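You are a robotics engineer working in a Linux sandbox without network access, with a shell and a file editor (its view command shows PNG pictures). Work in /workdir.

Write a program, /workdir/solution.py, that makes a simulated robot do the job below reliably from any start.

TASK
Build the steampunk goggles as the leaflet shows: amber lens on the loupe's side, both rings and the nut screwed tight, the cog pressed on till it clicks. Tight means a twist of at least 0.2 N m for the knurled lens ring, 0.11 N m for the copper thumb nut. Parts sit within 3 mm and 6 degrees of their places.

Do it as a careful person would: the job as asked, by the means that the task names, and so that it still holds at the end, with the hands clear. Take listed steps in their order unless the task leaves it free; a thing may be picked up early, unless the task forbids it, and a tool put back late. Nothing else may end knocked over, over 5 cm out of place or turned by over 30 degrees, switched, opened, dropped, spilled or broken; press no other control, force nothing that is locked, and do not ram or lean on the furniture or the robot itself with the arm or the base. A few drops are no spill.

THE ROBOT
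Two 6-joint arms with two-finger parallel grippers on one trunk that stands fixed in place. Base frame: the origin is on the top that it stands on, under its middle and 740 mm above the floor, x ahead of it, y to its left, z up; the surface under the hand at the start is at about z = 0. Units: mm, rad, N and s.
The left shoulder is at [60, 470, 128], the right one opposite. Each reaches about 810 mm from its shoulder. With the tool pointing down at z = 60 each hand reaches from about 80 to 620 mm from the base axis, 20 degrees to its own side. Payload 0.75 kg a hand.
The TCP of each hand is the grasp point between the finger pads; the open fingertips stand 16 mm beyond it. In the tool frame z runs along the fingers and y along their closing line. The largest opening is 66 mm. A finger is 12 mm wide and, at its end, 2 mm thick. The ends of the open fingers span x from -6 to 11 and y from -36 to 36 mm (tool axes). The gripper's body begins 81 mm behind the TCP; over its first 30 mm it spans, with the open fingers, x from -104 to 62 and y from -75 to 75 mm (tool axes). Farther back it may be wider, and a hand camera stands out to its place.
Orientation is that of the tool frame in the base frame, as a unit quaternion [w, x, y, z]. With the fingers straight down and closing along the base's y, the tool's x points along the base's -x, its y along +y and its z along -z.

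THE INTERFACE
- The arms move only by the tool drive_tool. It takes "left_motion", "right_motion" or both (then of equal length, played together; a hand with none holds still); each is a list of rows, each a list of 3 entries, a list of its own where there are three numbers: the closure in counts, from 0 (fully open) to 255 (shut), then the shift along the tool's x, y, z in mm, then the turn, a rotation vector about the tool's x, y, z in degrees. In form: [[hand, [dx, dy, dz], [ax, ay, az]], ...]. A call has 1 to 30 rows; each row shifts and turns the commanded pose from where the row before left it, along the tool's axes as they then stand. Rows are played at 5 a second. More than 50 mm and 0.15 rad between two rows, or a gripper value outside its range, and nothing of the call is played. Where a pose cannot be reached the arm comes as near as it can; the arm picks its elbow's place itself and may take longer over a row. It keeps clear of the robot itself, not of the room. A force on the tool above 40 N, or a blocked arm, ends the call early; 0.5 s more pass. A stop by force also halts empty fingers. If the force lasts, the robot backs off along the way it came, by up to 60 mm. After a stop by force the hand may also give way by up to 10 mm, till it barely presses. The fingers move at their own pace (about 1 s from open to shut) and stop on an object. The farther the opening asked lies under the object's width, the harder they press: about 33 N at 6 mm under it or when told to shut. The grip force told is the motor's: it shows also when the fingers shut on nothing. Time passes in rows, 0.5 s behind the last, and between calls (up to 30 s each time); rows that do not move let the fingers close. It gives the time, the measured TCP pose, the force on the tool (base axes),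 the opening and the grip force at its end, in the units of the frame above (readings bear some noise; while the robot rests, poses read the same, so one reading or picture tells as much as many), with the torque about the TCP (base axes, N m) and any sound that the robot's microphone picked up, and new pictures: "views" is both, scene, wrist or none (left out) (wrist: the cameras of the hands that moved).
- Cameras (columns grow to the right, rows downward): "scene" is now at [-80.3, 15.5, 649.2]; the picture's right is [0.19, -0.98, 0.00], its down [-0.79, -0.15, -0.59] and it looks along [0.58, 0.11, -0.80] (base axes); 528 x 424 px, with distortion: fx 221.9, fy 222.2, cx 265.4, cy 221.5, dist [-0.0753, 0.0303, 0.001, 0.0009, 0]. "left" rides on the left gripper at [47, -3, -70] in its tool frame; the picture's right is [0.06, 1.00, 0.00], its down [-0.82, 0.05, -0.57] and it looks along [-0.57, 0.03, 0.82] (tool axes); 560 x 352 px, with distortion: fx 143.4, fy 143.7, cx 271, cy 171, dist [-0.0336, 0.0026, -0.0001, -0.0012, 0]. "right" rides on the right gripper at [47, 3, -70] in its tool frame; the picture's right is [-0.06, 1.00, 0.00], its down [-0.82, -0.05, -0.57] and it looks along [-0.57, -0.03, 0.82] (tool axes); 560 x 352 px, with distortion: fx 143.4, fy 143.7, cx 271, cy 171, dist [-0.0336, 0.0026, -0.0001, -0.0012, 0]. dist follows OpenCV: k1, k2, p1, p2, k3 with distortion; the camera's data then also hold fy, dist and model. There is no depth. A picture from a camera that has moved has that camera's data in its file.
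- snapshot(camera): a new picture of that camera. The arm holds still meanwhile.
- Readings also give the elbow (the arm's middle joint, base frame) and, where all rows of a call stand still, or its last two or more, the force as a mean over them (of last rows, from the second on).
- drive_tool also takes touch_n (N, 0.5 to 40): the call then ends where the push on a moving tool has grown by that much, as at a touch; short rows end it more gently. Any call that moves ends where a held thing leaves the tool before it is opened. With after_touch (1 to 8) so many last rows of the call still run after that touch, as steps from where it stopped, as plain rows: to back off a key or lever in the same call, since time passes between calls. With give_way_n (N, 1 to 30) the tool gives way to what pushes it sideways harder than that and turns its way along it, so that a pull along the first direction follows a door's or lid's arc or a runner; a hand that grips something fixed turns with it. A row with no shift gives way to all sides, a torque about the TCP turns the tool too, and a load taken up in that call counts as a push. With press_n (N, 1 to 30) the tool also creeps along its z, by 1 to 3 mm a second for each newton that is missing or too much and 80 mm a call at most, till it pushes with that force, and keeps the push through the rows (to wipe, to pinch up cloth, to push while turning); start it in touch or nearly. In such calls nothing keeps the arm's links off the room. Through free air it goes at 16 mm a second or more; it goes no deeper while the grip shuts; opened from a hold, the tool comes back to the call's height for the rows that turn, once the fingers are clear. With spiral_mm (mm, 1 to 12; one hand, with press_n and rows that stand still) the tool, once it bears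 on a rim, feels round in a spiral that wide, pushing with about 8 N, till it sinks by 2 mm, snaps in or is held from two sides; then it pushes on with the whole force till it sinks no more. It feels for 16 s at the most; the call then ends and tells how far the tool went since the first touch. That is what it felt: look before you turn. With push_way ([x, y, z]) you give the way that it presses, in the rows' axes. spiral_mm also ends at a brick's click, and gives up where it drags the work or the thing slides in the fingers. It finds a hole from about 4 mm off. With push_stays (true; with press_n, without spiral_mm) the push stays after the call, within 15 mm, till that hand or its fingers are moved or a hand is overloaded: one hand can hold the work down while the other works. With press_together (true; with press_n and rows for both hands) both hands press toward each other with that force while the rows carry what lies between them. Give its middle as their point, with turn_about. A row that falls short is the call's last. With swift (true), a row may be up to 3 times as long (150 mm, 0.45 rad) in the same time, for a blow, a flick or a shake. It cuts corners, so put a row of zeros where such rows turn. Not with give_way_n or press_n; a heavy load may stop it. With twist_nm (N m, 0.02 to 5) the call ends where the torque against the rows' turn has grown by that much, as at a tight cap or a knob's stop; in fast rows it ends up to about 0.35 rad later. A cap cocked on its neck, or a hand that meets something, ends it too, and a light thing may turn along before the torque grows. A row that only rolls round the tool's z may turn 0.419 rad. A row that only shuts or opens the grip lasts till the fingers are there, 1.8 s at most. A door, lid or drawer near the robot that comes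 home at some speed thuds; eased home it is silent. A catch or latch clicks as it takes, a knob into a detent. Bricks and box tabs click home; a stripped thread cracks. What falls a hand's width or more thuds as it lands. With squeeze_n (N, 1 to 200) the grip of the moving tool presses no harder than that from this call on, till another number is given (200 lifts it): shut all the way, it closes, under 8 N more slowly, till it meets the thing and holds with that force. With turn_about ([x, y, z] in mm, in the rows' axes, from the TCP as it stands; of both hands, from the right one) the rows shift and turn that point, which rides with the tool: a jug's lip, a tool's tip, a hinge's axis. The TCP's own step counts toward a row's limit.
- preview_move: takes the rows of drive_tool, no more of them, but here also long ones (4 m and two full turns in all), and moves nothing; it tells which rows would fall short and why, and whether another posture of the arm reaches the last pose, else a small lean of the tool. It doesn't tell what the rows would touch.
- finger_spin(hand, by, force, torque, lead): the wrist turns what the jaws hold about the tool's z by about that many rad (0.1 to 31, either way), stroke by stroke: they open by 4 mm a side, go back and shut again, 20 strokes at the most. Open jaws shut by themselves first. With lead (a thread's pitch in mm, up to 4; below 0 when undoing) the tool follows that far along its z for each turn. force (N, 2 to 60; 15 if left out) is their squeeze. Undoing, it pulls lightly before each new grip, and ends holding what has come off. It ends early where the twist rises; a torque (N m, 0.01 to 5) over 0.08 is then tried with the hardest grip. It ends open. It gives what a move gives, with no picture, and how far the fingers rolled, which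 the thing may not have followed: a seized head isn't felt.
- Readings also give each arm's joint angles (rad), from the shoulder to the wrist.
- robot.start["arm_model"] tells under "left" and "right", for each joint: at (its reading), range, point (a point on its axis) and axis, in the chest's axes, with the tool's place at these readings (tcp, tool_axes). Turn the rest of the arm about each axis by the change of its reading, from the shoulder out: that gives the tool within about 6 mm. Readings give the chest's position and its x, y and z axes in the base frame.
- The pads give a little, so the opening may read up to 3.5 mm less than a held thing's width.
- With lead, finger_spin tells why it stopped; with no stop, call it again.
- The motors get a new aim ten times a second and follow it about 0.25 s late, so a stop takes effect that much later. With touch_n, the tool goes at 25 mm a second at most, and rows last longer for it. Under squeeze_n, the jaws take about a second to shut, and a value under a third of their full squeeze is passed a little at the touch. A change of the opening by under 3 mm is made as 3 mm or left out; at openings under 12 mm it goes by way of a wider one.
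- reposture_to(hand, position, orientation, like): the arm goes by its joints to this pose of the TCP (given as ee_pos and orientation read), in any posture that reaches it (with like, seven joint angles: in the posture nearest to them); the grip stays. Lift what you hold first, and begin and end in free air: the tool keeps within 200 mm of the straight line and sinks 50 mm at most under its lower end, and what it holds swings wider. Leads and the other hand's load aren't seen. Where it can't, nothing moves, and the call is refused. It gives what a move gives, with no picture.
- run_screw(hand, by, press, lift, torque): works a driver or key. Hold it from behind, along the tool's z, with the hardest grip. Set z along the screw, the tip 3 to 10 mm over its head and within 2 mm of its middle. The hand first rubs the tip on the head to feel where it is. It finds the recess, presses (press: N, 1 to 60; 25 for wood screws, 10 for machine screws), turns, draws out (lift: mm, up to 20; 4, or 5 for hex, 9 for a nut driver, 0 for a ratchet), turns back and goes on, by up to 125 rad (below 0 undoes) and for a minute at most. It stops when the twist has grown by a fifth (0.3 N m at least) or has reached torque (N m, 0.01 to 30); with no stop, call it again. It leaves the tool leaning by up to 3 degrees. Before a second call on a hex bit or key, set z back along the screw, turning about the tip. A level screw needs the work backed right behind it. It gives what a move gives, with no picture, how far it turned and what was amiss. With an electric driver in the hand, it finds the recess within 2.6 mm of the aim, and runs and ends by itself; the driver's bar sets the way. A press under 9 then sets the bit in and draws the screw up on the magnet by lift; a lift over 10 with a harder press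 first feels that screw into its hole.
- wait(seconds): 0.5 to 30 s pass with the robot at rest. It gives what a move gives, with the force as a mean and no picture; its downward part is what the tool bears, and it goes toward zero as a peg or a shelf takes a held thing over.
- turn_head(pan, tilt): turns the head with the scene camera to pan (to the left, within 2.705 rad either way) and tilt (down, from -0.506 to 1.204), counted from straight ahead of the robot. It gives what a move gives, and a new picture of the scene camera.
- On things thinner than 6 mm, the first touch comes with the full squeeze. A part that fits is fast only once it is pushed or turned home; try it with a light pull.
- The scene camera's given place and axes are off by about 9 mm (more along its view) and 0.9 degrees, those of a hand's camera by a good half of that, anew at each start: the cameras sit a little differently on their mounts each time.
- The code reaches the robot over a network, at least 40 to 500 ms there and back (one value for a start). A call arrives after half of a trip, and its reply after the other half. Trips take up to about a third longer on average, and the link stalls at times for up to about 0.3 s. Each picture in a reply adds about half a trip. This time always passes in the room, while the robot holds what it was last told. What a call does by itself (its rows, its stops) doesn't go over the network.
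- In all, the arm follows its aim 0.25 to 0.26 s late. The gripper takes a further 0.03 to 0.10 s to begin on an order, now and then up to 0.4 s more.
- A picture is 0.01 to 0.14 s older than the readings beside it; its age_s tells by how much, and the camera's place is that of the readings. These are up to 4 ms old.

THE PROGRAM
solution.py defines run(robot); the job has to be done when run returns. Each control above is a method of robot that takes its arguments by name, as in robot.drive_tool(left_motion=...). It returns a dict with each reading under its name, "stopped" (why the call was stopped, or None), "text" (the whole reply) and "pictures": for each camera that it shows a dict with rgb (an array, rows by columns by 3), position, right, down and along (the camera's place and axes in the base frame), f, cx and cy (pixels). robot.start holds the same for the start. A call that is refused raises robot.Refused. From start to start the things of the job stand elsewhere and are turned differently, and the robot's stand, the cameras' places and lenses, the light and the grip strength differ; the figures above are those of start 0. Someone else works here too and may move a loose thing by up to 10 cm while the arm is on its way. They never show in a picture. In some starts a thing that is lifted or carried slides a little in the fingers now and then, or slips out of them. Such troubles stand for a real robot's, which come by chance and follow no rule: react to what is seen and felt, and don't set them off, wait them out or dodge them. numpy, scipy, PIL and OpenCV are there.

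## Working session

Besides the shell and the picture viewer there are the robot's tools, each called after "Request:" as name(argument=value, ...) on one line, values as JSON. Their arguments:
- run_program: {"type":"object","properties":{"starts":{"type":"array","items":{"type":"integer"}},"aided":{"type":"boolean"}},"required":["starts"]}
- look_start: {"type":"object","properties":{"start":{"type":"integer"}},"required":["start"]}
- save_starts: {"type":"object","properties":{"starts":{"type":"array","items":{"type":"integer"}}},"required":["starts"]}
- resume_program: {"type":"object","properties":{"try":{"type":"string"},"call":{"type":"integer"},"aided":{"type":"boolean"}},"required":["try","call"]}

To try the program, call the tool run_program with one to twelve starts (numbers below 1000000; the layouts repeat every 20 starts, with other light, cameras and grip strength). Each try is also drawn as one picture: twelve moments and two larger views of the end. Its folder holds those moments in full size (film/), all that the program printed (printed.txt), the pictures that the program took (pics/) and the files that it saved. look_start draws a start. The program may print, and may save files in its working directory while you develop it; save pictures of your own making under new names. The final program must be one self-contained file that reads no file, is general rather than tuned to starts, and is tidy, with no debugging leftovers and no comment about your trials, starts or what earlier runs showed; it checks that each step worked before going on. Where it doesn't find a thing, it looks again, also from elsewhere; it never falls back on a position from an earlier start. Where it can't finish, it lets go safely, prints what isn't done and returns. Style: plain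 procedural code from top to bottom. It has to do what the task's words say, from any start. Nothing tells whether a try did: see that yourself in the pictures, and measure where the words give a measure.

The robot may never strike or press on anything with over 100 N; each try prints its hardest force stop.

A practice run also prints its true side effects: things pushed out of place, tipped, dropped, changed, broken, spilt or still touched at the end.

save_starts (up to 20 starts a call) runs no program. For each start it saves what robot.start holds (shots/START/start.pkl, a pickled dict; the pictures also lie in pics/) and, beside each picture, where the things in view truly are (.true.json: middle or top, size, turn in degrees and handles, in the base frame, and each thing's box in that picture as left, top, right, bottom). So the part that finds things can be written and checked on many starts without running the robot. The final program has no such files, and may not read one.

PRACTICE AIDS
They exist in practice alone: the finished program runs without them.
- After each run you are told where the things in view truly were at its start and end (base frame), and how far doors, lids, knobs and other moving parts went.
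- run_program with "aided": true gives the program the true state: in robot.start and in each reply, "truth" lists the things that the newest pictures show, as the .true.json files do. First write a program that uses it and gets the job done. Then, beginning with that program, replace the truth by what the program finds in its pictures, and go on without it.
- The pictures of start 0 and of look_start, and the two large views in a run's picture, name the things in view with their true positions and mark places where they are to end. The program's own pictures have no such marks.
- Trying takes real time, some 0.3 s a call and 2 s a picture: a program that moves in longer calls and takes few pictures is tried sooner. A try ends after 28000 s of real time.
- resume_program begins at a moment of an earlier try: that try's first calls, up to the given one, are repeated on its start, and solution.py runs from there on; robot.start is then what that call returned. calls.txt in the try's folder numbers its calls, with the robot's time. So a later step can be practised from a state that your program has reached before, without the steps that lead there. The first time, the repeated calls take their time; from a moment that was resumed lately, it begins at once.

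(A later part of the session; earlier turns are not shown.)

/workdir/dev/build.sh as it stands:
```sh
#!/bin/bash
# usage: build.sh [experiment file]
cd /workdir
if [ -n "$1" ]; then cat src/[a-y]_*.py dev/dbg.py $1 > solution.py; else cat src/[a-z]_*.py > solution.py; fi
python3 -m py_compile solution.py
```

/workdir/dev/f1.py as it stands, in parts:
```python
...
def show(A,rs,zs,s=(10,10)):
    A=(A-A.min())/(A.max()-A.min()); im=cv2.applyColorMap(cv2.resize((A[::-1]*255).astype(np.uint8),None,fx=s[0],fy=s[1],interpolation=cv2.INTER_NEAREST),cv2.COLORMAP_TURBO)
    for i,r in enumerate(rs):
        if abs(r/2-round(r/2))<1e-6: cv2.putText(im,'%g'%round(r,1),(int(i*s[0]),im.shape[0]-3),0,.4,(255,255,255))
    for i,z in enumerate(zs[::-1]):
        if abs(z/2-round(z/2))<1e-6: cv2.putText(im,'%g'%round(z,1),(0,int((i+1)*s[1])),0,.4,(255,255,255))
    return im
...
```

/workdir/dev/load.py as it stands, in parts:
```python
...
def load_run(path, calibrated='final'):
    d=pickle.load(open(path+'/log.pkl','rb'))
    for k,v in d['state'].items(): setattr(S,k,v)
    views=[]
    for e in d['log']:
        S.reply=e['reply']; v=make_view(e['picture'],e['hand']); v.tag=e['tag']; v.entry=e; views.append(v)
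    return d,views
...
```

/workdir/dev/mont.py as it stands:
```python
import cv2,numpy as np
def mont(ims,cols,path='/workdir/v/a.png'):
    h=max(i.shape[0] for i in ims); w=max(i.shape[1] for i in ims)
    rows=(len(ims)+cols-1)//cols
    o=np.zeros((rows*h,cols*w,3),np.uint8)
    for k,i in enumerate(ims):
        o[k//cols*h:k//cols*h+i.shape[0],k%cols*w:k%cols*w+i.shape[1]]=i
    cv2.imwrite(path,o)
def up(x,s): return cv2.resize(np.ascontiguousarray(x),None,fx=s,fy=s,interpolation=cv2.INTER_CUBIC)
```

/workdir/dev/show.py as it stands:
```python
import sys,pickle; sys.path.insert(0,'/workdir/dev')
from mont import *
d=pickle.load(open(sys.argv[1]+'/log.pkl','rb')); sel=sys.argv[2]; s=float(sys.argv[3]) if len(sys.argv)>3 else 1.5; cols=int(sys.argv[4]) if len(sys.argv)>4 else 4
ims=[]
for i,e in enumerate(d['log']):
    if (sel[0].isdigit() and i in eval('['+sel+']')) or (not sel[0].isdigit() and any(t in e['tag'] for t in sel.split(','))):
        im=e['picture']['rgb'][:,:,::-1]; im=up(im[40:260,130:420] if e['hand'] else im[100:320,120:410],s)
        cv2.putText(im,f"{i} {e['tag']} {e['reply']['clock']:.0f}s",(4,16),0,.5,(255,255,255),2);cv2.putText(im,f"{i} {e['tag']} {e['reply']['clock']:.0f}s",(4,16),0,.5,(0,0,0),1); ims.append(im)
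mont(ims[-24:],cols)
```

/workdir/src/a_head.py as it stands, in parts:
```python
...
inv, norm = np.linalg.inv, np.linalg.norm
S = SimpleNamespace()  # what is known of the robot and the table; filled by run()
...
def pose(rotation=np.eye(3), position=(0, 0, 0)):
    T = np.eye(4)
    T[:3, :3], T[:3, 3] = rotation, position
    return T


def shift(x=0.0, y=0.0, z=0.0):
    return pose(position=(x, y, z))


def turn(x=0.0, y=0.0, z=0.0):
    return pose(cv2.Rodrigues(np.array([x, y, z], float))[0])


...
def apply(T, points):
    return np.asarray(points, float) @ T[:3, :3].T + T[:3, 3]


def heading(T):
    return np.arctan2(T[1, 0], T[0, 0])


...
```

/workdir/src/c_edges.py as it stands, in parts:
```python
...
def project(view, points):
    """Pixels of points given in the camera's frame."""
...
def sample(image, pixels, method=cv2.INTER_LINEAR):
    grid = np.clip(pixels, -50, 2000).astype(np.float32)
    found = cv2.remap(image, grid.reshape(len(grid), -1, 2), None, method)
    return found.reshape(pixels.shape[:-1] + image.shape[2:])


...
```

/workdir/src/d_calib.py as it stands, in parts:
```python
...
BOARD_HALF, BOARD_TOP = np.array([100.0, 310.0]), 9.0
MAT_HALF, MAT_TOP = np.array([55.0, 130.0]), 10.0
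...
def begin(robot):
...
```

Request:
run_program(starts=[22], aided=true)

```text
start 22: the program ran to its end; ended at 932 s after 736 calls; force stops 0; side effects: gg frame is still touched; picture: runs/021_start22/film.png
truly, at the start (base frame, mm): goggle frame middle [220.0, 25.0, 38.0], turned -90.0 degrees; green goggle lens middle [371.0, -33.0, 5.0], turned -80.0 degrees; amber goggle lens middle [154.0, 209.0, 14.0], turned -122.0 degrees; black loupe spacer middle [283.0, -33.0, 22.0], turned -137.0 degrees; swing loupe middle [181.0, -205.0, 13.0], turned -88.0 degrees; knurled lens ring middle [308.0, 256.0, 16.0], turned 18.0 degrees; knurled lens ring middle [170.0, 290.0, 16.0], turned -90.0 degrees; copper thumb nut middle [338.0, -208.0, 7.0], turned 179.0 degrees; silver brow cog middle [128.0, -192.0, 16.0], turned 21.0 degrees; goggles leaflet middle [524.0, 38.0, 133.0], turned -88.0 degrees; goggles project board middle [220.0, 25.0, 11.0], turned -90.0 degrees
truly, at the end (base frame, mm): goggle frame middle [235.0, 46.0, 38.0], turned -73.0 degrees; green goggle lens middle [371.0, -33.0, 5.0], turned -80.0 degrees; amber goggle lens middle [246.0, 8.0, 41.0], turned -104.0 degrees; black loupe spacer middle [279.0, -26.0, 37.0], turned -119.0 degrees; swing loupe middle [261.0, -6.0, 54.0], turned 130.0 degrees; knurled lens ring middle [246.0, 8.0, 41.0], turned 177.0 degrees; knurled lens ring middle [171.0, 293.0, 16.0], turned -90.0 degrees; copper thumb nut middle [280.0, -26.0, 65.0], turned -144.0 degrees; silver brow cog middle [129.0, -189.0, 16.0], turned 21.0 degrees; goggles project board middle [221.0, 28.0, 11.0], turned -90.0 degrees; goggles leaflet middle [524.0, 38.0, 133.0], turned -88.0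 degrees
33.3 []
789s  stroke 27.5:0.15/-1(0.4) 27.8:0.10/-4(0.4) 28.0:0.15/-22(0.2) 28.3:0.16/-2(0.3) 28.5:0.14/-2(0.3) 28.8:0.11/-1(0.3) 29.0:0.12/-1(0.3) 29.3:0.12/-4(0.3) 29.5:0.18/3(0.3) 29.8:0.14/-30(0.2) 30.0:0.12/5(0.3) 30.3:0.14/-1(0.4) 30.5:0.11/-1(0.5) 30.8:0.14/-1(0.6) 31.0:0.13/-2(0.6) 31.3:0.11/-1(0.6) 31.5:0.09/-1(0.6) 31.8:0.12/-2(0.5) 32.0:0.15/-2(0.5) 32.3:0.16/-2(0.6) 32.5:0.10/-3(0.5) [ 0.34 -0.66  1.23]
799s  frame [ 0.22  0.12  0.03 -0.04 -0.09 -0.11] 0.46
809s  regrip [-0.25 -0.52  0.1 ] F[0.1 0.3 2.6] M[-0.04  0.15  0.15] w20.8 g33.1 []
845s  stroke 32.8:0.13/-2(0.4) 33.0:0.18/-4(0.3) 33.3:0.14/-17(0.3) 33.5:0.15/-4(0.3) 33.8:0.19/-4(0.4) 34.0:0.16/-4(0.5) 34.3:0.15/-4(0.4) 34.5:0.17/-3(0.4) 34.8:0.18/-3(0.3) 35.0:0.13/-18(0.2) 35.3:0.10/3(0.3) 35.5:0.12/-4(0.4) 35.8:0.15/-4(0.5) 36.0:0.17/-4(0.6) 36.3:0.11/-4(0.6) 36.5:0.16/-4(0.6) 36.8:0.11/-3(0.6) 37.0:0.18/-3(0.5) 37.3:0.18/-3(0.5) 37.5:0.16/-3(0.5) 37.8:0.23/-3(0.5) [-0.15 -1.11  0.94]
856s  frame [ 0.33  0.24 -0.12  0.01 -0.05  0.05] 0.46
862s  regrip [ 0.35  0.12 -0.42] F[ 0.  -2.3 -0.2] M[ 0.01 -0.08  0.08] w20.8 g32.8 []
919s  stroke 37.8:0.18/-2(0.5) 38.1:0.23/-2(0.4) 38.2:0.35/-2(0.4) 38.2:0.34/-1(0.3) 38.3:0.30/-16(0.3) 38.4:0.27/-16(0.3) 38.5:0.27/-17(0.3) 38.6:0.26/-17(0.3) 38.6:0.37/3(0.3) 38.7:0.35/4(0.2) 38.8:0.41/-3(0.3) 38.9:0.40/-4(0.4) 39.0:0.39/-2(0.4) 39.0:0.23/-4(0.5) 39.1:0.26/-4(0.4) 39.2:0.36/-5(0.5) 39.3:0.34/-4(0.5) 39.4:0.34/-4(0.5) 39.4:0.30/-3(0.5) 39.5:0.30/-4(0.4) 39.6:0.31/-3(0.5) 39.7:0.36/-5(0.5) 39.8:0.08/-10(0.5) 40.0:-0.10stopped in row 3 (right hand): the held thing left the tool; the commanded pose is now the measured one/-36(0.4) 40.3:0.08/38(0.2) 40.5:0.15/-1(0.3) 40.8:0.14/1(0.2) 41.0:0.08/4(0.2) 41.3:0.14/-18(0.2) 41.5:0.11/-19(0.3) 41.8:0.10/-21(0.2)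 42.0:0.09/-16(0.3) 42.3:0.13/-21(0.2) 42.5:0.13/-18(0.2) 42.8:0.12/-22(0.2) 43.0:0.11/-9(0.2) [-0.54 -2.36  0.28]
932s  frame [ 1.84  2.29  0.53 -0.01 -0.02 -0.34] 0.13
932s  frame [ 6.96  7.48 -0.64 -0.16 -0.02  3.23] 0.26
Traceback (most recent call last):
  File "solution.py", line 1135, in run
    experiment(robot)
    ~~~~~~~~~~^^^^^^^
  File "solution.py", line 1165, in experiment
    S.fast=22; say(screw(S.parts['nut'],.3))
                   ~~~~~^^^^^^^^^^^^^^^^^^^
  File "solution.py", line 1070, in screw
    see_frame(hand)
    ~~~~~~~~~^^^^^^
  File "solution.py", line 935, in see_frame
    raise Trouble("the frame is not where it was")
<run_path>.Trouble: the frame is not where it was
```

```bash
cd /workdir; grep -v " held \| frame \[" runs/021*/printed.txt | cut -c1-360 | sed -n '5,42p'; grep " frame \[" runs/021*/printed.txt | cut -c1-70 | sed -n '7,30p'; python3 - <<'EOF'
import pickle
d=pickle.load(open('/workdir/runs/021_start22/log.pkl','rb'))
idx=[i for i,e in enumerate(d['log']) if e['reply']['clock']>856]
print(idx[0],idx[-1])
import os; i=idx[0]; os.system(f"python3 /workdir/dev/show.py /workdir/runs/021_start22 {i+1},{i+3},{i+10},{i+16},{i+21},{i+22},{i+23},{i+24} 1.5 4")
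EOF
```

```text
111s  lowered -0.9 [0.43 0.77 0.91] F[-2.8  6.2  5.4] M[-0.04  0.07  0.04] w40.3 g32.9 []
116s plan first ring left 0.12 yaw [-41.55 -79.64] 0.0
125s first ring seen [ 0.47 -0.    0.36 -0.26  0.16 -0.  ] 0.65
135s  gripped [-0.62  0.6  -0.71] F[-2.4  0.8  0.3] M[0.09 0.06 0.03] w56.0 g32.7 []
155s  hover True [-0.56  0.01  0.9 ]
162s  lowered 4.3 [ 0.32  0.38 -4.3 ] F[-1.   1.1  7.8] M[0.08 0.13 0.13] w56.0 g32.8 []
167s  hover True [-0.22 -0.13  0.67]
174s  lowered 1.3 [-0.   -0.57 -1.32] F[ 1.5 -3.8 11.8] M[0.3  0.14 0.16] w56.0 g32.4 []
206s hold 7.677021267250222 F[ 1.4 -2.3 10.7] M[-0.06  0.22  0.  ] w0.0 g26.1 []
222s  regrip [0.31 0.27 1.43] F[-1.1 -1.5  2.8] M[0.08 0.09 0.1 ] w56.3 g32.7 []
239s  stroke 0.8:0.22 1.6:0.18 2.4:0.14 3.2:0.18 4.0:0.15 4.8:0.12 5.5:0.12 [ 0.15 -0.11  3.45]
254s  regrip [0.02 0.03 0.36] F[-0.9 -7.4  0.4] M[ 0.26 -0.08  0.07] w56.3 g33.3 []
280s  stroke 6.3:0.17 6.5:0.22 6.8:0.17 7.0:0.16 7.3:0.19 7.5:0.14 7.8:0.19 8.1:0.18 8.3:0.14 8.6:0.15 8.8:0.17 9.1:0.27 9.1:0.29 9.2:0.36 9.3:0.45 9.4:0.50 9.5:0.49 9.5:0.66 [ 1.41 -0.09  2.1 ]
291s True
291s plan spacer left 0.12 yaw [-76.55 -82.55] 0.0
308s spacer seen [-0.54 -0.23  0.21  0.62 -0.08 -0.  ] 0.71
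326s  gripped [ 2.69  0.85 -0.75] F[  4.1 -10.9   4.5] M[0.2  0.05 0.08] w17.9 g33.0 []
the fingers missed the spacer
{'name': 'black loupe spacer', 'centre': [284.0, -30.0, 22.0], 'size': [14.0, 14.0, 26.0], 'yaw': -146.0, 'tilt': 0, 'foot_top_z': [9.0, 35.0]}
335s plan spacer left 0.12 yaw [-70.55 -67.55] 0.0
346s spacer seen [ 0.15 -0.04 -0.01  0.59 -0.16  0.  ] 0.69
359s  gripped [ 5.6   1.79 -0.68] F[ 0.8 -2.3  8. ] M[0.16 0.14 0.07] w18.9 g33.3 []
the fingers missed the spacer
{'name': 'black loupe spacer', 'centre': [283.0, -31.0, 22.0], 'size': [14.0, 14.0, 26.0], 'yaw': -140.0, 'tilt': 0, 'foot_top_z': [9.0, 35.0]}
367s plan spacer left 0.12 yaw [-64.55 -67.55] 0.0
378s spacer seen [ 0.38  0.17 -0.17  0.44 -0.27 -0.  ] 0.68
391s  gripped [ 2.37  0.82 -0.63] F[0.8 0.4 0. ] M[-0.03 -0.08  0.07] w12.2 g32.7 []
402s  hover True [ 0.31  0.12 -0.6 ]
414s  lowered -1.1 [0.08 0.39 1.11] F[  6.2 -17.6  -1. ] M[0.12 0.08 0.11] w12.2 g32.3 []
421s plan loupe right 0.79 yaw [122.45 -25.38] 0.0
435s loupe seen [-0.15 -0.28  0.68 -0.   -0.53  0.49] 0.52
441s  gripped [-0.3   0.38 -0.43] F[1.5 0.9 2.6] M[-0.06  0.11  0.05] w12.5 g33.3 []
460s  hover True [-0.18 -0.54 -0.26]
480s  lowered 0.4 [-0.83 -0.41 -0.38] F[1.4 1.5 7.6] M[-0.12  0.01  0.17] w12.5 g33.4 []
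486s plan nut right 0.06 yaw [-0.55 67.46] 0.0
493s nut seen [-0.65  0.68  1.02 -0.47 -0.01 -0.  ] 0.64
500s  gripped [-0.79 -0.36 -0.39] F[-1.4 -0.3  2.7] M[-0.08  0.02  0.13] w20.8 g33.2 []
513s  hover True [-0.05 -0.01  0.38]
179s  frame [ 0.77  0.17 -0.06 -0.05  0.   -0.77] 0.51
218s  frame [0.25 0.54 0.32 0.12 0.04 0.3 ] 0.49
249s  frame [ 0.27  0.21  0.32 -0.11  0.01  0.04] 0.49
291s  frame [-1.    0.32  0.13  0.03  0.07 -0.84] 0.49
395s  frame [-1.56 -2.94  0.74  0.02 -0.04  0.06] 0.14
395s  frame [ 5.09  4.8  -0.09  0.02  0.12  9.21] 0.64
398s  frame [-0.17 -0.13 -0.12  0.01  0.    0.42] 0.6
421s  frame [-0.41  0.84  0.18  0.04 -0.03 -0.1 ] 0.49
450s  frame [ 0.44  0.24 -0.08 -0.11 -0.09 -0.93] 0.47
456s  frame [-0.32 -0.36 -0.48 -0.07  0.09  0.99] 0.6
486s  frame [-0.01  0.04  0.47 -0.02 -0.14  0.43] 0.52
507s  frame [-0.17 -0.1  -0.31  0.16 -0.05 -0.16] 0.45
510s  frame [-0.02 -0.09  0.71 -0.07  0.04  0.4 ] 0.42
528s  frame [ 0.67  0.16  0.17  0.05 -0.   -0.98] 0.48
566s  frame [-0.3   0.19 -0.82  0.05 -0.03 -0.37] 0.47
597s  frame [ 0.37  0.58 -0.18 -0.01 -0.03 -0.04] 0.5
628s  frame [ 0.21 -0.02 -0.04  0.03  0.01 -0.02] 0.48
662s  frame [ 0.15  0.06  0.2  -0.02  0.02 -0.15] 0.47
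695s  frame [ 0.18  0.17 -0.16 -0.01 -0.02  0.03] 0.46
746s  frame [ 0.46  0.15  0.36  0.02 -0.04  0.01] 0.49
799s  frame [ 0.22  0.12  0.03 -0.04 -0.09 -0.11] 0.46
856s  frame [ 0.33  0.24 -0.12  0.01 -0.05  0.05] 0.46
932s  frame [ 1.84  2.29  0.53 -0.01 -0.02 -0.34] 0.13
932s  frame [ 6.96  7.48 -0.64 -0.16 -0.02  3.23] 0.26
129 165
```

View /workdir/v/a.png

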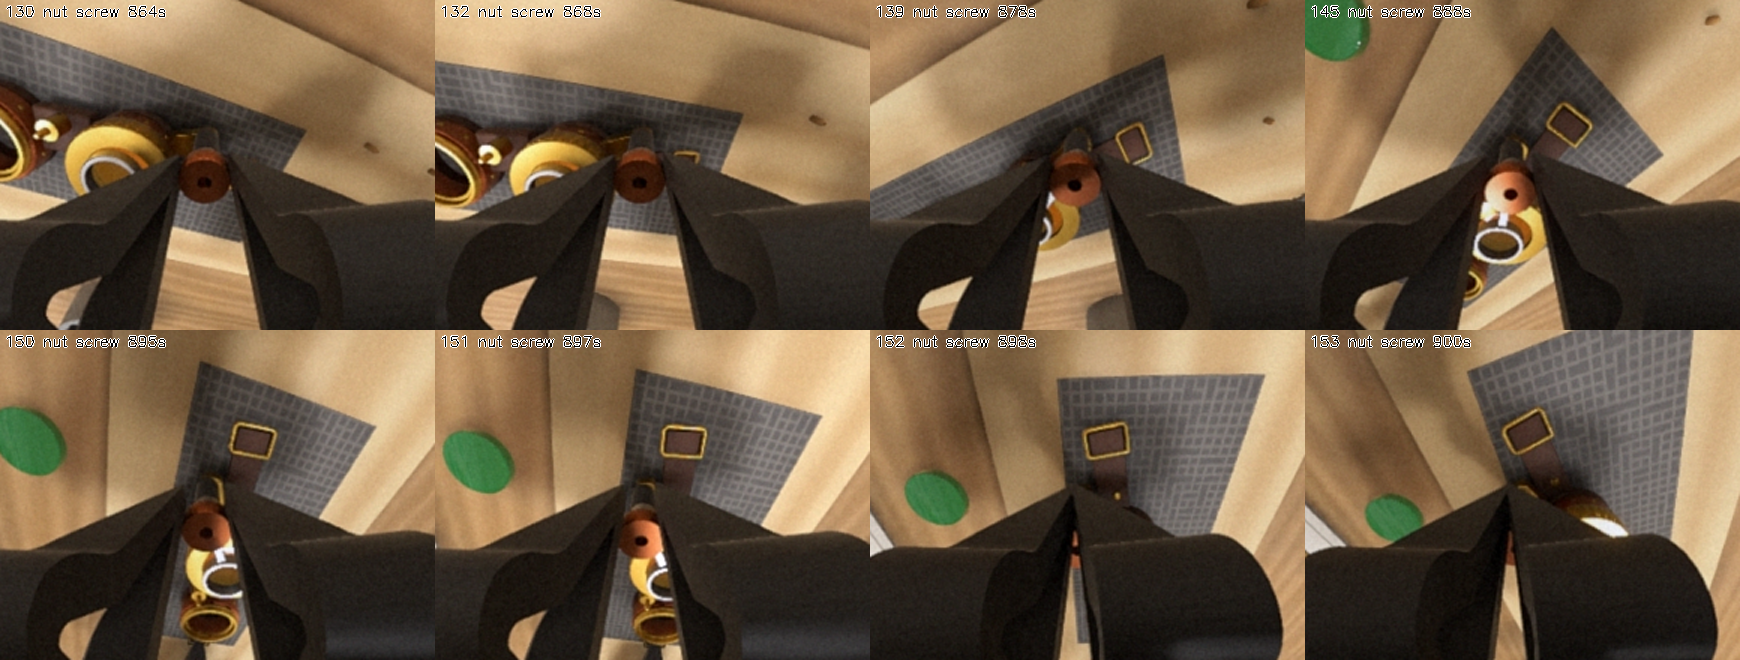

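```bash
cd /workdir; cat > dev/e9.py <<'EOF'
def experiment(robot):
    begin(robot)
    print([ (a.agreeing,len(a.sightings)) for a in S.arm.values()], S.board[:2,3])
EOF
dev/build.sh dev/e9.py
```

```text
(no output)
```

Request:
run_program(starts=[100,101,103,104,105,106,107,108,109,110], aided=true)

```text
start 100: the program ran to its end; ended at 72 s after 43 calls; force stops 0; side effects: none; picture: runs/022_start100/film.png
truly, at the start (base frame, mm): goggle frame middle [297.0, 70.0, 38.0], turned -27.0 degrees; green goggle lens middle [289.0, -105.0, 15.0], turned -85.0 degrees; amber goggle lens middle [156.0, 218.0, 12.0], turned 171.0 degrees; black loupe spacer middle [397.0, -66.0, 7.0], turned -89.0 degrees; swing loupe middle [140.0, -99.0, 4.0], turned 28.0 degrees; knurled lens ring middle [226.0, 231.0, 16.0], turned 85.0 degrees; knurled lens ring middle [200.0, 338.0, 13.0], turned 43.0 degrees; copper thumb nut middle [299.0, -230.0, 16.0], turned 90.0 degrees; silver brow cog middle [236.0, -129.0, 16.0], turned -41.0 degrees; goggles project board middle [271.0, 14.0, 11.0], turned -87.0 degrees; goggles leaflet middle [556.0, 67.0, 133.0], turned -87.0 degrees
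truly, at the end (base frame, mm): goggle frame middle [297.0, 70.0, 38.0], turned -27.0 degrees; green goggle lens middle [289.0, -105.0, 15.0], turned -85.0 degrees; amber goggle lens middle [156.0, 218.0, 12.0], turned 171.0 degrees; black loupe spacer middle [397.0, -66.0, 7.0], turned -89.0 degrees; swing loupe middle [140.0, -99.0, 4.0], turned 28.0 degrees; knurled lens ring middle [226.0, 231.0, 16.0], turned 85.0 degrees; knurled lens ring middle [200.0, 338.0, 13.0], turned 43.0 degrees; copper thumb nut middle [299.0, -230.0, 16.0], turned 90.0 degrees; silver brow cog middle [236.0, -129.0, 16.0], turned -41.0 degrees; art brush middle [582.0, 690.0, 125.0], turned -176.0 degrees; ball of twine middle [595.0, -655.0, 35.0], turned 90.0 degrees; tall glass middle [597.0, 703.0, 75.0], turned 90.0 degrees
[(np.int64(9), 13), (np.int64(9), 13)] [258.59  23.2 ]

start 101: the program ran to its end; ended at 85 s after 43 calls; force stops 0; side effects: none; picture: runs/022_start101/film.png
truly, at the start (base frame, mm): goggle frame middle [343.0, -124.0, 37.0], turned -170.0 degrees; green goggle lens middle [401.0, 174.0, 5.0], turned 49.0 degrees; amber goggle lens middle [244.0, 152.0, 14.0], turned -105.0 degrees; black loupe spacer middle [330.0, 67.0, 23.0], turned -156.0 degrees; swing loupe middle [234.0, -276.0, 13.0], turned -168.0 degrees; knurled lens ring middle [373.0, 276.0, 13.0], turned 66.0 degrees; knurled lens ring middle [154.0, 265.0, 13.0], turned 165.0 degrees; copper thumb nut middle [266.0, -350.0, 11.0], turned -7.0 degrees; silver brow cog middle [202.0, -34.0, 16.0], turned 117.0 degrees; goggles project board middle [270.0, -25.0, 11.0], turned -90.0 degrees; goggles leaflet middle [580.0, -25.0, 133.0], turned -90.0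 degrees
truly, at the end (base frame, mm): goggle frame middle [343.0, -124.0, 37.0], turned -170.0 degrees; green goggle lens middle [401.0, 174.0, 5.0], turned 49.0 degrees; amber goggle lens middle [244.0, 152.0, 14.0], turned -105.0 degrees; black loupe spacer middle [330.0, 67.0, 23.0], turned -156.0 degrees; swing loupe middle [234.0, -276.0, 13.0], turned -168.0 degrees; knurled lens ring middle [373.0, 276.0, 13.0], turned 66.0 degrees; knurled lens ring middle [154.0, 265.0, 13.0], turned 165.0 degrees; copper thumb nut middle [266.0, -350.0, 11.0], turned -7.0 degrees; silver brow cog middle [202.0, -34.0, 16.0], turned 117.0 degrees; art brush middle [575.0, 649.0, 126.0], turned -162.0 degrees; art brush middle [582.0, 640.0, 125.0], turned -176.0 degrees; tall glass middle [597.0, 653.0, 75.0], turned 90.0 degrees
[(np.int64(9), 13), (np.int64(9), 13)] [275.2  -14.94]

start 103: the program ran to its end; ended at 77 s after 43 calls; force stops 0; side effects: none; picture: runs/022_start103/film.png
truly, at the start (base frame, mm): goggle frame middle [357.0, 77.0, 37.0], turned -102.0 degrees; green goggle lens middle [381.0, 264.0, 10.0], turned 62.0 degrees; amber goggle lens middle [196.0, 267.0, 14.0], turned 102.0 degrees; black loupe spacer middle [278.0, -152.0, 22.0], turned -118.0 degrees; swing loupe middle [186.0, -33.0, 13.0], turned 0.0 degrees; knurled lens ring middle [354.0, 398.0, 13.0], turned 32.0 degrees; knurled lens ring middle [226.0, 38.0, 17.0], turned 39.0 degrees; copper thumb nut middle [281.0, -234.0, 16.0], turned -177.0 degrees; silver brow cog middle [245.0, -230.0, 16.0], turned -3.0 degrees; goggles project board middle [269.0, 75.0, 11.0], turned -91.0 degrees; goggles leaflet middle [557.0, 41.0, 133.0], turned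 -88.0 degrees
truly, at the end (base frame, mm): goggle frame middle [357.0, 77.0, 37.0], turned -102.0 degrees; green goggle lens middle [381.0, 264.0, 10.0], turned 62.0 degrees; amber goggle lens middle [196.0, 267.0, 14.0], turned 102.0 degrees; black loupe spacer middle [278.0, -152.0, 22.0], turned -118.0 degrees; swing loupe middle [186.0, -33.0, 13.0], turned 0.0 degrees; knurled lens ring middle [354.0, 398.0, 13.0], turned 32.0 degrees; knurled lens ring middle [226.0, 38.0, 17.0], turned 39.0 degrees; copper thumb nut middle [281.0, -234.0, 16.0], turned -177.0 degrees; silver brow cog middle [245.0, -230.0, 16.0], turned -3.0 degrees; ball of twine middle [595.0, -605.0, 35.0], turned 90.0 degrees; goggles project board middle [269.0, 75.0, 11.0], turned -91.0 degrees
[(np.int64(9), 13), (np.int64(9), 13)] [278.28  72.29]

start 104: the program ran to its end; ended at 84 s after 43 calls; force stops 0; side effects: none; picture: runs/022_start104/film.png
truly, at the start (base frame, mm): goggle frame middle [315.0, -21.0, 38.0], turned -99.0 degrees; green goggle lens middle [423.0, 58.0, 5.0], turned -90.0 degrees; amber goggle lens middle [220.0, 67.0, 14.0], turned 139.0 degrees; black loupe spacer middle [387.0, -291.0, 13.0], turned 162.0 degrees; swing loupe middle [146.0, -208.0, 9.0], turned -10.0 degrees; knurled lens ring middle [361.0, 157.0, 16.0], turned -169.0 degrees; knurled lens ring middle [210.0, 231.0, 16.0], turned -176.0 degrees; copper thumb nut middle [340.0, -372.0, 16.0], turned 46.0 degrees; silver brow cog middle [226.0, -198.0, 17.0], turned 81.0 degrees; goggles leaflet middle [572.0, -108.0, 133.0], turned -92.0 degrees; goggles project board middle [270.0, -75.0, 11.0], turned -90.0 degrees
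truly, at the end (base frame, mm): goggle frame middle [315.0, -21.0, 38.0], turned -99.0 degrees; green goggle lens middle [423.0, 58.0, 5.0], turned -90.0 degrees; amber goggle lens middle [220.0, 67.0, 14.0], turned 139.0 degrees; black loupe spacer middle [387.0, -291.0, 13.0], turned 162.0 degrees; swing loupe middle [146.0, -208.0, 9.0], turned -10.0 degrees; knurled lens ring middle [361.0, 157.0, 16.0], turned -169.0 degrees; knurled lens ring middle [210.0, 231.0, 16.0], turned -176.0 degrees; copper thumb nut middle [340.0, -372.0, 16.0], turned 46.0 degrees; silver brow cog middle [226.0, -198.0, 17.0], turned 81.0 degrees; art brush middle [575.0, 599.0, 126.0], turned -162.0 degrees; art brush middle [582.0, 590.0, 125.0], turned -176.0 degrees; tall glass middle [597.0, 603.0, 75.0], turned 90.0 degrees; goggles project board middle [270.0, -75.0, 11.0], turned -90.0 degrees
[(np.int64(9), 13), (np.int64(9), 13)] [275.55 -74.24]

start 105: the program ran to its end; ended at 66 s after 43 calls; force stops 0; side effects: none; picture: runs/022_start105/film.png
truly, at the start (base frame, mm): goggle frame middle [220.0, 25.0, 38.0], turned -90.0 degrees; green goggle lens middle [294.0, 89.0, 14.0], turned 162.0 degrees; amber goggle lens middle [205.0, 252.0, 14.0], turned -141.0 degrees; black loupe spacer middle [375.0, -5.0, 13.0], turned 142.0 degrees; swing loupe middle [183.0, -276.0, 13.0], turned 150.0 degrees; knurled lens ring middle [312.0, 283.0, 16.0], turned 40.0 degrees; knurled lens ring middle [104.0, 302.0, 13.0], turned 156.0 degrees; copper thumb nut middle [275.0, -265.0, 16.0], turned 145.0 degrees; silver brow cog middle [144.0, 77.0, 16.0], turned 120.0 degrees; goggles project board middle [220.0, 25.0, 11.0], turned -90.0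 degrees; goggles leaflet middle [514.0, 97.0, 133.0], turned -92.0 degrees
truly, at the end (base frame, mm): goggle frame middle [220.0, 25.0, 38.0], turned -90.0 degrees; green goggle lens middle [294.0, 89.0, 14.0], turned 162.0 degrees; amber goggle lens middle [205.0, 252.0, 14.0], turned -141.0 degrees; black loupe spacer middle [375.0, -5.0, 13.0], turned 142.0 degrees; swing loupe middle [183.0, -276.0, 13.0], turned 150.0 degrees; knurled lens ring middle [312.0, 283.0, 16.0], turned 40.0 degrees; knurled lens ring middle [104.0, 302.0, 13.0], turned 156.0 degrees; copper thumb nut middle [275.0, -265.0, 16.0], turned 145.0 degrees; silver brow cog middle [144.0, 77.0, 16.0], turned 120.0 degrees; ball of twine middle [545.0, -655.0, 35.0], turned 90.0 degrees; tall glass middle [546.0, 704.0, 75.0], turned 90.0 degrees; goggles leaflet middle [514.0, 97.0, 133.0], turned -92.0 degrees
[(np.int64(9), 13), (np.int64(9), 13)] [218.21  30.92]

start 106: the program ran to its end; ended at 66 s after 43 calls; force stops 0; side effects: none; picture: runs/022_start106/film.png
truly, at the start (base frame, mm): goggle frame middle [299.0, -80.0, 38.0], turned -140.0 degrees; green goggle lens middle [295.0, 193.0, 14.0], turned 167.0 degrees; amber goggle lens middle [209.0, 93.0, 14.0], turned 104.0 degrees; black loupe spacer middle [313.0, -218.0, 22.0], turned -22.0 degrees; swing loupe middle [219.0, -289.0, 13.0], turned -72.0 degrees; knurled lens ring middle [306.0, 288.0, 16.0], turned -169.0 degrees; knurled lens ring middle [194.0, 284.0, 15.0], turned -45.0 degrees; copper thumb nut middle [306.0, -288.0, 16.0], turned -49.0 degrees; silver brow cog middle [150.0, -146.0, 7.0], turned 13.0 degrees; goggles project board middle [270.0, -25.0, 11.0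], turned -90.0 degrees; goggles leaflet middle [559.0, 25.0, 133.0], turned -93.0 degrees
truly, at the end (base frame, mm): goggle frame middle [299.0, -80.0, 38.0], turned -140.0 degrees; green goggle lens middle [295.0, 193.0, 14.0], turned 167.0 degrees; amber goggle lens middle [209.0, 93.0, 14.0], turned 104.0 degrees; black loupe spacer middle [313.0, -218.0, 22.0], turned -22.0 degrees; swing loupe middle [219.0, -289.0, 13.0], turned -72.0 degrees; knurled lens ring middle [306.0, 288.0, 16.0], turned -169.0 degrees; knurled lens ring middle [194.0, 284.0, 15.0], turned -45.0 degrees; copper thumb nut middle [306.0, -288.0, 16.0], turned -49.0 degrees; silver brow cog middle [150.0, -146.0, 7.0], turned 13.0 degrees; art brush middle [575.0, 649.0, 126.0], turned -162.0 degrees; art brush middle [582.0, 640.0, 125.0], turned -176.0 degrees; tall glass middle [597.0, 653.0, 75.0], turned 90.0 degrees
[(np.int64(9), 13), (np.int64(9), 13)] [291.8  -20.35]

start 107: the program ran to its end; ended at 68 s after 43 calls; force stops 0; side effects: none; picture: runs/022_start107/film.png
truly, at the start (base frame, mm): goggle frame middle [358.0, -35.0, 37.0], turned 97.0 degrees; green goggle lens middle [290.0, 196.0, 14.0], turned -18.0 degrees; amber goggle lens middle [150.0, 144.0, 9.0], turned 136.0 degrees; black loupe spacer middle [384.0, 118.0, 13.0], turned -1.0 degrees; swing loupe middle [188.0, -258.0, 13.0], turned 139.0 degrees; knurled lens ring middle [276.0, 288.0, 16.0], turned -107.0 degrees; knurled lens ring middle [160.0, 277.0, 13.0], turned 124.0 degrees; copper thumb nut middle [390.0, -257.0, 7.0], turned -114.0 degrees; silver brow cog middle [200.0, -47.0, 16.0], turned -52.0 degrees; goggles project board middle [270.0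, -25.0, 11.0], turned -90.0 degrees; goggles leaflet middle [568.0, 10.0, 133.0], turned -90.0 degrees
truly, at the end (base frame, mm): goggle frame middle [358.0, -35.0, 37.0], turned 97.0 degrees; green goggle lens middle [290.0, 196.0, 14.0], turned -18.0 degrees; amber goggle lens middle [150.0, 144.0, 9.0], turned 136.0 degrees; black loupe spacer middle [384.0, 118.0, 13.0], turned -1.0 degrees; swing loupe middle [188.0, -258.0, 13.0], turned 139.0 degrees; knurled lens ring middle [276.0, 288.0, 16.0], turned -107.0 degrees; knurled lens ring middle [160.0, 277.0, 13.0], turned 124.0 degrees; copper thumb nut middle [390.0, -257.0, 7.0], turned -114.0 degrees; silver brow cog middle [200.0, -47.0, 16.0], turned -52.0 degrees; art brush middle [575.0, 649.0, 126.0], turned -162.0 degrees; art brush middle [582.0, 640.0, 125.0], turned -176.0 degrees; tall glass middle [597.0, 653.0, 75.0], turned 90.0 degrees
[(np.int64(9), 13), (np.int64(9), 13)] [274.06 -31.83]

start 108: the program ran to its end; ended at 71 s after 43 calls; force stops 0; side effects: none; picture: runs/022_start108/film.png
truly, at the start (base frame, mm): goggle frame middle [270.0, -25.0, 37.0], turned 35.0 degrees; green goggle lens middle [317.0, -178.0, 14.0], turned -31.0 degrees; amber goggle lens middle [170.0, 105.0, 14.0], turned -90.0 degrees; black loupe spacer middle [347.0, -271.0, 13.0], turned -110.0 degrees; swing loupe middle [115.0, -198.0, 10.0], turned -85.0 degrees; knurled lens ring middle [317.0, 158.0, 16.0], turned 106.0 degrees; knurled lens ring middle [126.0, 248.0, 12.0], turned -47.0 degrees; copper thumb nut middle [260.0, -372.0, 16.0], turned -17.0 degrees; silver brow cog middle [199.0, -243.0, 16.0], turned 74.0 degrees; goggles leaflet middle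 [521.0, -130.0, 133.0], turned -90.0 degrees; goggles project board middle [220.0, -75.0, 11.0], turned -90.0 degrees
truly, at the end (base frame, mm): goggle frame middle [270.0, -25.0, 37.0], turned 35.0 degrees; green goggle lens middle [317.0, -178.0, 14.0], turned -31.0 degrees; amber goggle lens middle [170.0, 105.0, 14.0], turned -90.0 degrees; black loupe spacer middle [347.0, -271.0, 13.0], turned -110.0 degrees; swing loupe middle [115.0, -198.0, 10.0], turned -85.0 degrees; knurled lens ring middle [317.0, 158.0, 16.0], turned 106.0 degrees; knurled lens ring middle [126.0, 248.0, 12.0], turned -47.0 degrees; copper thumb nut middle [260.0, -372.0, 16.0], turned -17.0 degrees; silver brow cog middle [199.0, -243.0, 16.0], turned 74.0 degrees; art brush middle [525.0, 599.0, 126.0], turned -162.0 degrees; art brush middle [532.0, 590.0, 125.0], turned -176.0 degrees; tall glass middle [546.0, 604.0, 75.0], turned 90.0 degrees; goggles project board middle [220.0, -75.0, 11.0], turned -90.0 degrees; goggles leaflet middle [521.0, -130.0, 133.0], turned -90.0 degrees
[(np.int64(9), 13), (np.int64(9), 13)] [232.96 -76.48]

start 109: the program ran to its end; ended at 63 s after 43 calls; force stops 0; side effects: none; picture: runs/022_start109/film.png
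truly, at the start (base frame, mm): goggle frame middle [192.0, -67.0, 38.0], turned -147.0 degrees; green goggle lens middle [200.0, 124.0, 14.0], turned 6.0 degrees; amber goggle lens middle [120.0, 155.0, 14.0], turned -90.0 degrees; black loupe spacer middle [279.0, -205.0, 13.0], turned -169.0 degrees; swing loupe middle [159.0, -241.0, 13.0], turned 154.0 degrees; knurled lens ring middle [206.0, 278.0, 16.0], turned 103.0 degrees; knurled lens ring middle [81.0, 232.0, 16.0], turned -40.0 degrees; copper thumb nut middle [308.0, -312.0, 7.0], turned -98.0 degrees; silver brow cog middle [115.0, -183.0, 16.0], turned -23.0 degrees; goggles leaflet middle [457.0, -78.0, 133.0], turned -85.0 degrees; goggles project board middle [170.0, -25.0, 11.0], turned -90.0 degrees
truly, at the end (base frame, mm): goggle frame middle [192.0, -67.0, 38.0], turned -147.0 degrees; green goggle lens middle [200.0, 124.0, 14.0], turned 6.0 degrees; amber goggle lens middle [120.0, 155.0, 14.0], turned -90.0 degrees; black loupe spacer middle [279.0, -205.0, 13.0], turned -169.0 degrees; swing loupe middle [159.0, -241.0, 13.0], turned 154.0 degrees; knurled lens ring middle [206.0, 278.0, 16.0], turned 103.0 degrees; knurled lens ring middle [81.0, 232.0, 16.0], turned -40.0 degrees; copper thumb nut middle [308.0, -312.0, 7.0], turned -98.0 degrees; silver brow cog middle [115.0, -183.0, 16.0], turned -23.0 degrees; art brush middle [482.0, 640.0, 125.0], turned -176.0 degrees; tall glass middle [497.0, 653.0, 75.0], turned 90.0 degrees; ball of twine middle [495.0, -705.0, 35.0], turned 90.0 degrees; goggles leaflet middle [457.0, -78.0, 133.0], turned -85.0 degrees
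[(np.int64(9), 13), (np.int64(9), 13)] [166.02 -40.15]

start 110: the program ran to its end; ended at 63 s after 43 calls; force stops 0; side effects: none; picture: runs/022_start110/film.png
truly, at the start (base frame, mm): goggle frame middle [314.0, 50.0, 38.0], turned -74.0 degrees; green goggle lens middle [423.0, -197.0, 5.0], turned 108.0 degrees; amber goggle lens middle [220.0, 155.0, 14.0], turned -90.0 degrees; black loupe spacer middle [406.0, -75.0, 13.0], turned 6.0 degrees; swing loupe middle [240.0, -194.0, 13.0], turned 74.0 degrees; knurled lens ring middle [342.0, 288.0, 16.0], turned 5.0 degrees; knurled lens ring middle [156.0, 246.0, 13.0], turned -136.0 degrees; copper thumb nut middle [389.0, -315.0, 7.0], turned -124.0 degrees; silver brow cog middle [173.0, -200.0, 16.0], turned 61.0 degrees; goggles project board middle [270.0, -25.0, 11.0], turned -90.0 degrees; goggles leaflet middle [564.0, -8.0, 133.0], turned -90.0 degrees
truly, at the end (base frame, mm): goggle frame middle [314.0, 50.0, 38.0], turned -74.0 degrees; green goggle lens middle [423.0, -197.0, 5.0], turned 108.0 degrees; amber goggle lens middle [220.0, 155.0, 14.0], turned -90.0 degrees; black loupe spacer middle [406.0, -75.0, 13.0], turned 6.0 degrees; swing loupe middle [240.0, -194.0, 13.0], turned 74.0 degrees; knurled lens ring middle [342.0, 288.0, 16.0], turned 5.0 degrees; knurled lens ring middle [156.0, 246.0, 13.0], turned -136.0 degrees; copper thumb nut middle [389.0, -315.0, 7.0], turned -124.0 degrees; silver brow cog middle [173.0, -200.0, 16.0], turned 61.0 degrees; art brush middle [575.0, 649.0, 126.0], turned -162.0 degrees; art brush middle [582.0, 640.0, 125.0], turned -176.0 degrees; tall glass middle [597.0, 653.0, 75.0], turned 90.0 degrees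; ball of twine middle [595.0, -705.0, 35.0], turned 90.0 degrees
[(np.int64(9), 13), (np.int64(9), 13)] [273.08 -19.84]
```

```bash
cd /workdir; cat > src/g_find.py <<'EOF'
# ---------------------------------------------------------------- finding things

CELL = 2.0
GRID = np.stack(np.meshgrid(np.arange(0, 600, CELL), np.arange(-520, 520, CELL), indexing="ij"), axis=-1)


def ground(points):
    """Height of the table, board or mat under points."""
    local = abs((points[..., :2] - S.board[:2, 3]) @ S.board[:2, :2])
    return np.where((local < MAT_HALF).all(-1), MAT_TOP, np.where((local < BOARD_HALF).all(-1), BOARD_TOP, 0.0))


def colours(view, points):
    """Colours that a picture shows at points of the base frame, and how sharply it shows them (0: not at all)."""
    local = apply(inv(view.pose), points)
    pixels, far = project(view, local), norm(local, axis=-1)
    seen = (sample(view.clear, pixels, cv2.INTER_NEAREST) > 0) & (norm(local[..., :2], axis=-1) < 2.4 * local[..., 2])
    return sample(view.rgb, pixels), seen * (view.pose[2, 3] - points[..., 2]) / far * np.minimum(view.fx / far, 0.7) ** 2


def wood(view):
    """Colour of the board in a picture, by which its other colours are judged."""
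    points = apply(S.board, [(x, y, BOARD_TOP) for x in range(-90, 91, 10) for y in range(-300, 301, 10)
                             if abs(x) > 60 or abs(y) > 135])
    rgb, weight = colours(view, points[None])
    if (weight > 0).sum() > 40:
        S.wood[view.hand] = np.percentile(rgb[weight > 0], 60, axis=0)
    return S.wood[view.hand]


def tint(rgb, board):
    """Redness, blueness and brightness against the board's, as logarithms."""
    r, g, b = np.moveaxis(np.log((rgb + 8) / (board + 8)), -1, 0)
    return np.stack([r - g, b - g, g], axis=-1)


def top_view(views):
    """The tint a little over the ground on which most pictures agree, and how well each cell is seen."""
    points = np.dstack([GRID, ground(GRID) + 6])
    tints, weights = zip(*((tint(rgb, wood(view)).astype(np.float16), weight.astype(np.float32))
                           for view in views for rgb, weight in [colours(view, points)]))
    tints, weights = np.array(tints), np.array(weights)
    top = np.zeros(tints.shape[1:], np.float32)
    for channel in range(3):
        order = np.argsort(tints[..., channel], axis=0)
        total = np.cumsum(np.take_along_axis(weights, order, 0), axis=0)
        middle = np.take_along_axis(order, (total < total[-1] / 2).sum(0)[None], 0)
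        top[..., channel] = np.take_along_axis(tints[..., channel], middle, 0)[0]
    return top, weights.sum(0)
EOF
cat > dev/p0.py <<'EOF'
exec(open('/workdir/dev/load.py').read())
NAME={'frame':'goggle frame','amber lens':'amber','green lens':'green','first ring':'knurled','second ring':'knurled','spacer':'spacer','loupe':'swing','nut':'nut','cog':'cog'}
def survey_of(r):
    d,V=load_run(r); S.wood={}; tr=d['truth']
    b=[t for t in tr if 'board' in t['name']][0]
    S.W=S.board@inv(shift(*b['centre'][:2])@turn(z=np.radians(b['yaw']+90)))
    G={}
    for n,k in NAME.items():
        t=[t for t in tr if k in t['name']]
        if t: t=dict(t[-1 if n=='second ring' else 0]); t['c']=apply(S.W,t['centre']); t['h']=np.radians(t['yaw'])+heading(S.W); G[n]=t
    G['leaflet']=[t for t in tr if 'leaflet' in t['name']][0]
    return [v for v in V if v.tag==''][:19],G
RUNS=sorted(glob.glob('/workdir/runs/02[23]_*'))
def picture(top):
    g=np.exp(top[...,2]); return (np.clip(np.dstack([g*np.exp(top[...,1])*140,g*190,g*np.exp(top[...,0])*225]),0,255)).astype(np.uint8)[::-1,::-1]
EOF
cat > /tmp/l.py <<'EOF'
exec(open('/workdir/dev/p0.py').read())
ims=[];st={}
for r in RUNS:
    V,G=survey_of(r); t=time.time(); top,w=top_view(V); ims.append(up(picture(top)[25:,40:-40],1.45))
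    for n,t in G.items():
        if n in('frame','leaflet'): continue
        c=t['c'][:2]+(19*np.array([np.cos(t['h']),np.sin(t['h'])]) if n=='loupe' else 0); d=norm(GRID-c,axis=-1)
        m=(d>20)&(d<26) if 'ring' in n else d<{'amber lens':17,'green lens':17,'spacer':5,'loupe':9,'nut':8,'cog':8}[n]
        st.setdefault(n.split()[-1] if 'ring' in n else n,[]).append(np.median(top[m],axis=0))
    g=ground(GRID); near=(abs(GRID[...,1])<350)&(GRID[...,0]>100)&(GRID[...,0]<400)
    for n,z in(('table',0),('board',9),('mat',10)): st.setdefault(n,[]).append(np.median(top[(g==z)&near],axis=0))
for n,v in st.items(): print(n,np.mean(v,0),np.std(v,0),np.min(v,0),np.max(v,0))
mont(ims[:9],3)
EOF
time python3 /tmp/l.py
```

```text
amber lens [ 0.42 -1.03 -0.51] [0.06 0.09 0.04] [ 0.36 -1.12 -0.61] [ 0.52 -0.85 -0.46]
green lens [-0.86 -0.33 -0.32] [0.14 0.04 0.05] [-1.12 -0.44 -0.41] [-0.66 -0.29 -0.23]
ring [ 0.15 -0.53 -0.41] [0.09 0.2  0.23] [-0.08 -0.71 -0.67] [0.29 0.04 0.1 ]
spacer [ 0.08  0.09 -1.57] [0.06 0.06 0.2 ] [-0.02  0.03 -1.79] [ 0.15  0.23 -1.12]
loupe [-0.09  0.08 -0.59] [0.04 0.02 0.15] [-0.12  0.03 -0.95] [-0.04  0.13 -0.42]
nut [ 0.54 -0.34 -0.96] [0.04 0.04 0.1 ] [ 0.49 -0.41 -1.1 ] [ 0.62 -0.29 -0.83]
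cog [-0.07  0.22 -0.19] [0.02 0.02 0.06] [-0.11  0.18 -0.29] [-0.04  0.25 -0.12]
table [ 0.11 -0.07 -0.28] [0.02 0.02 0.04] [ 0.08 -0.1  -0.35] [ 0.14 -0.05 -0.23]
board [ 0.01 -0.01 -0.05] [0.01 0.   0.01] [ 0.01 -0.02 -0.07] [ 0.02 -0.   -0.03]
mat [-0.06  0.22 -0.54] [0.02 0.01 0.05] [-0.1   0.21 -0.66] [-0.03  0.25 -0.48]
real	0m7.655s
user	0m7.528s
sys	0m0.492s
```

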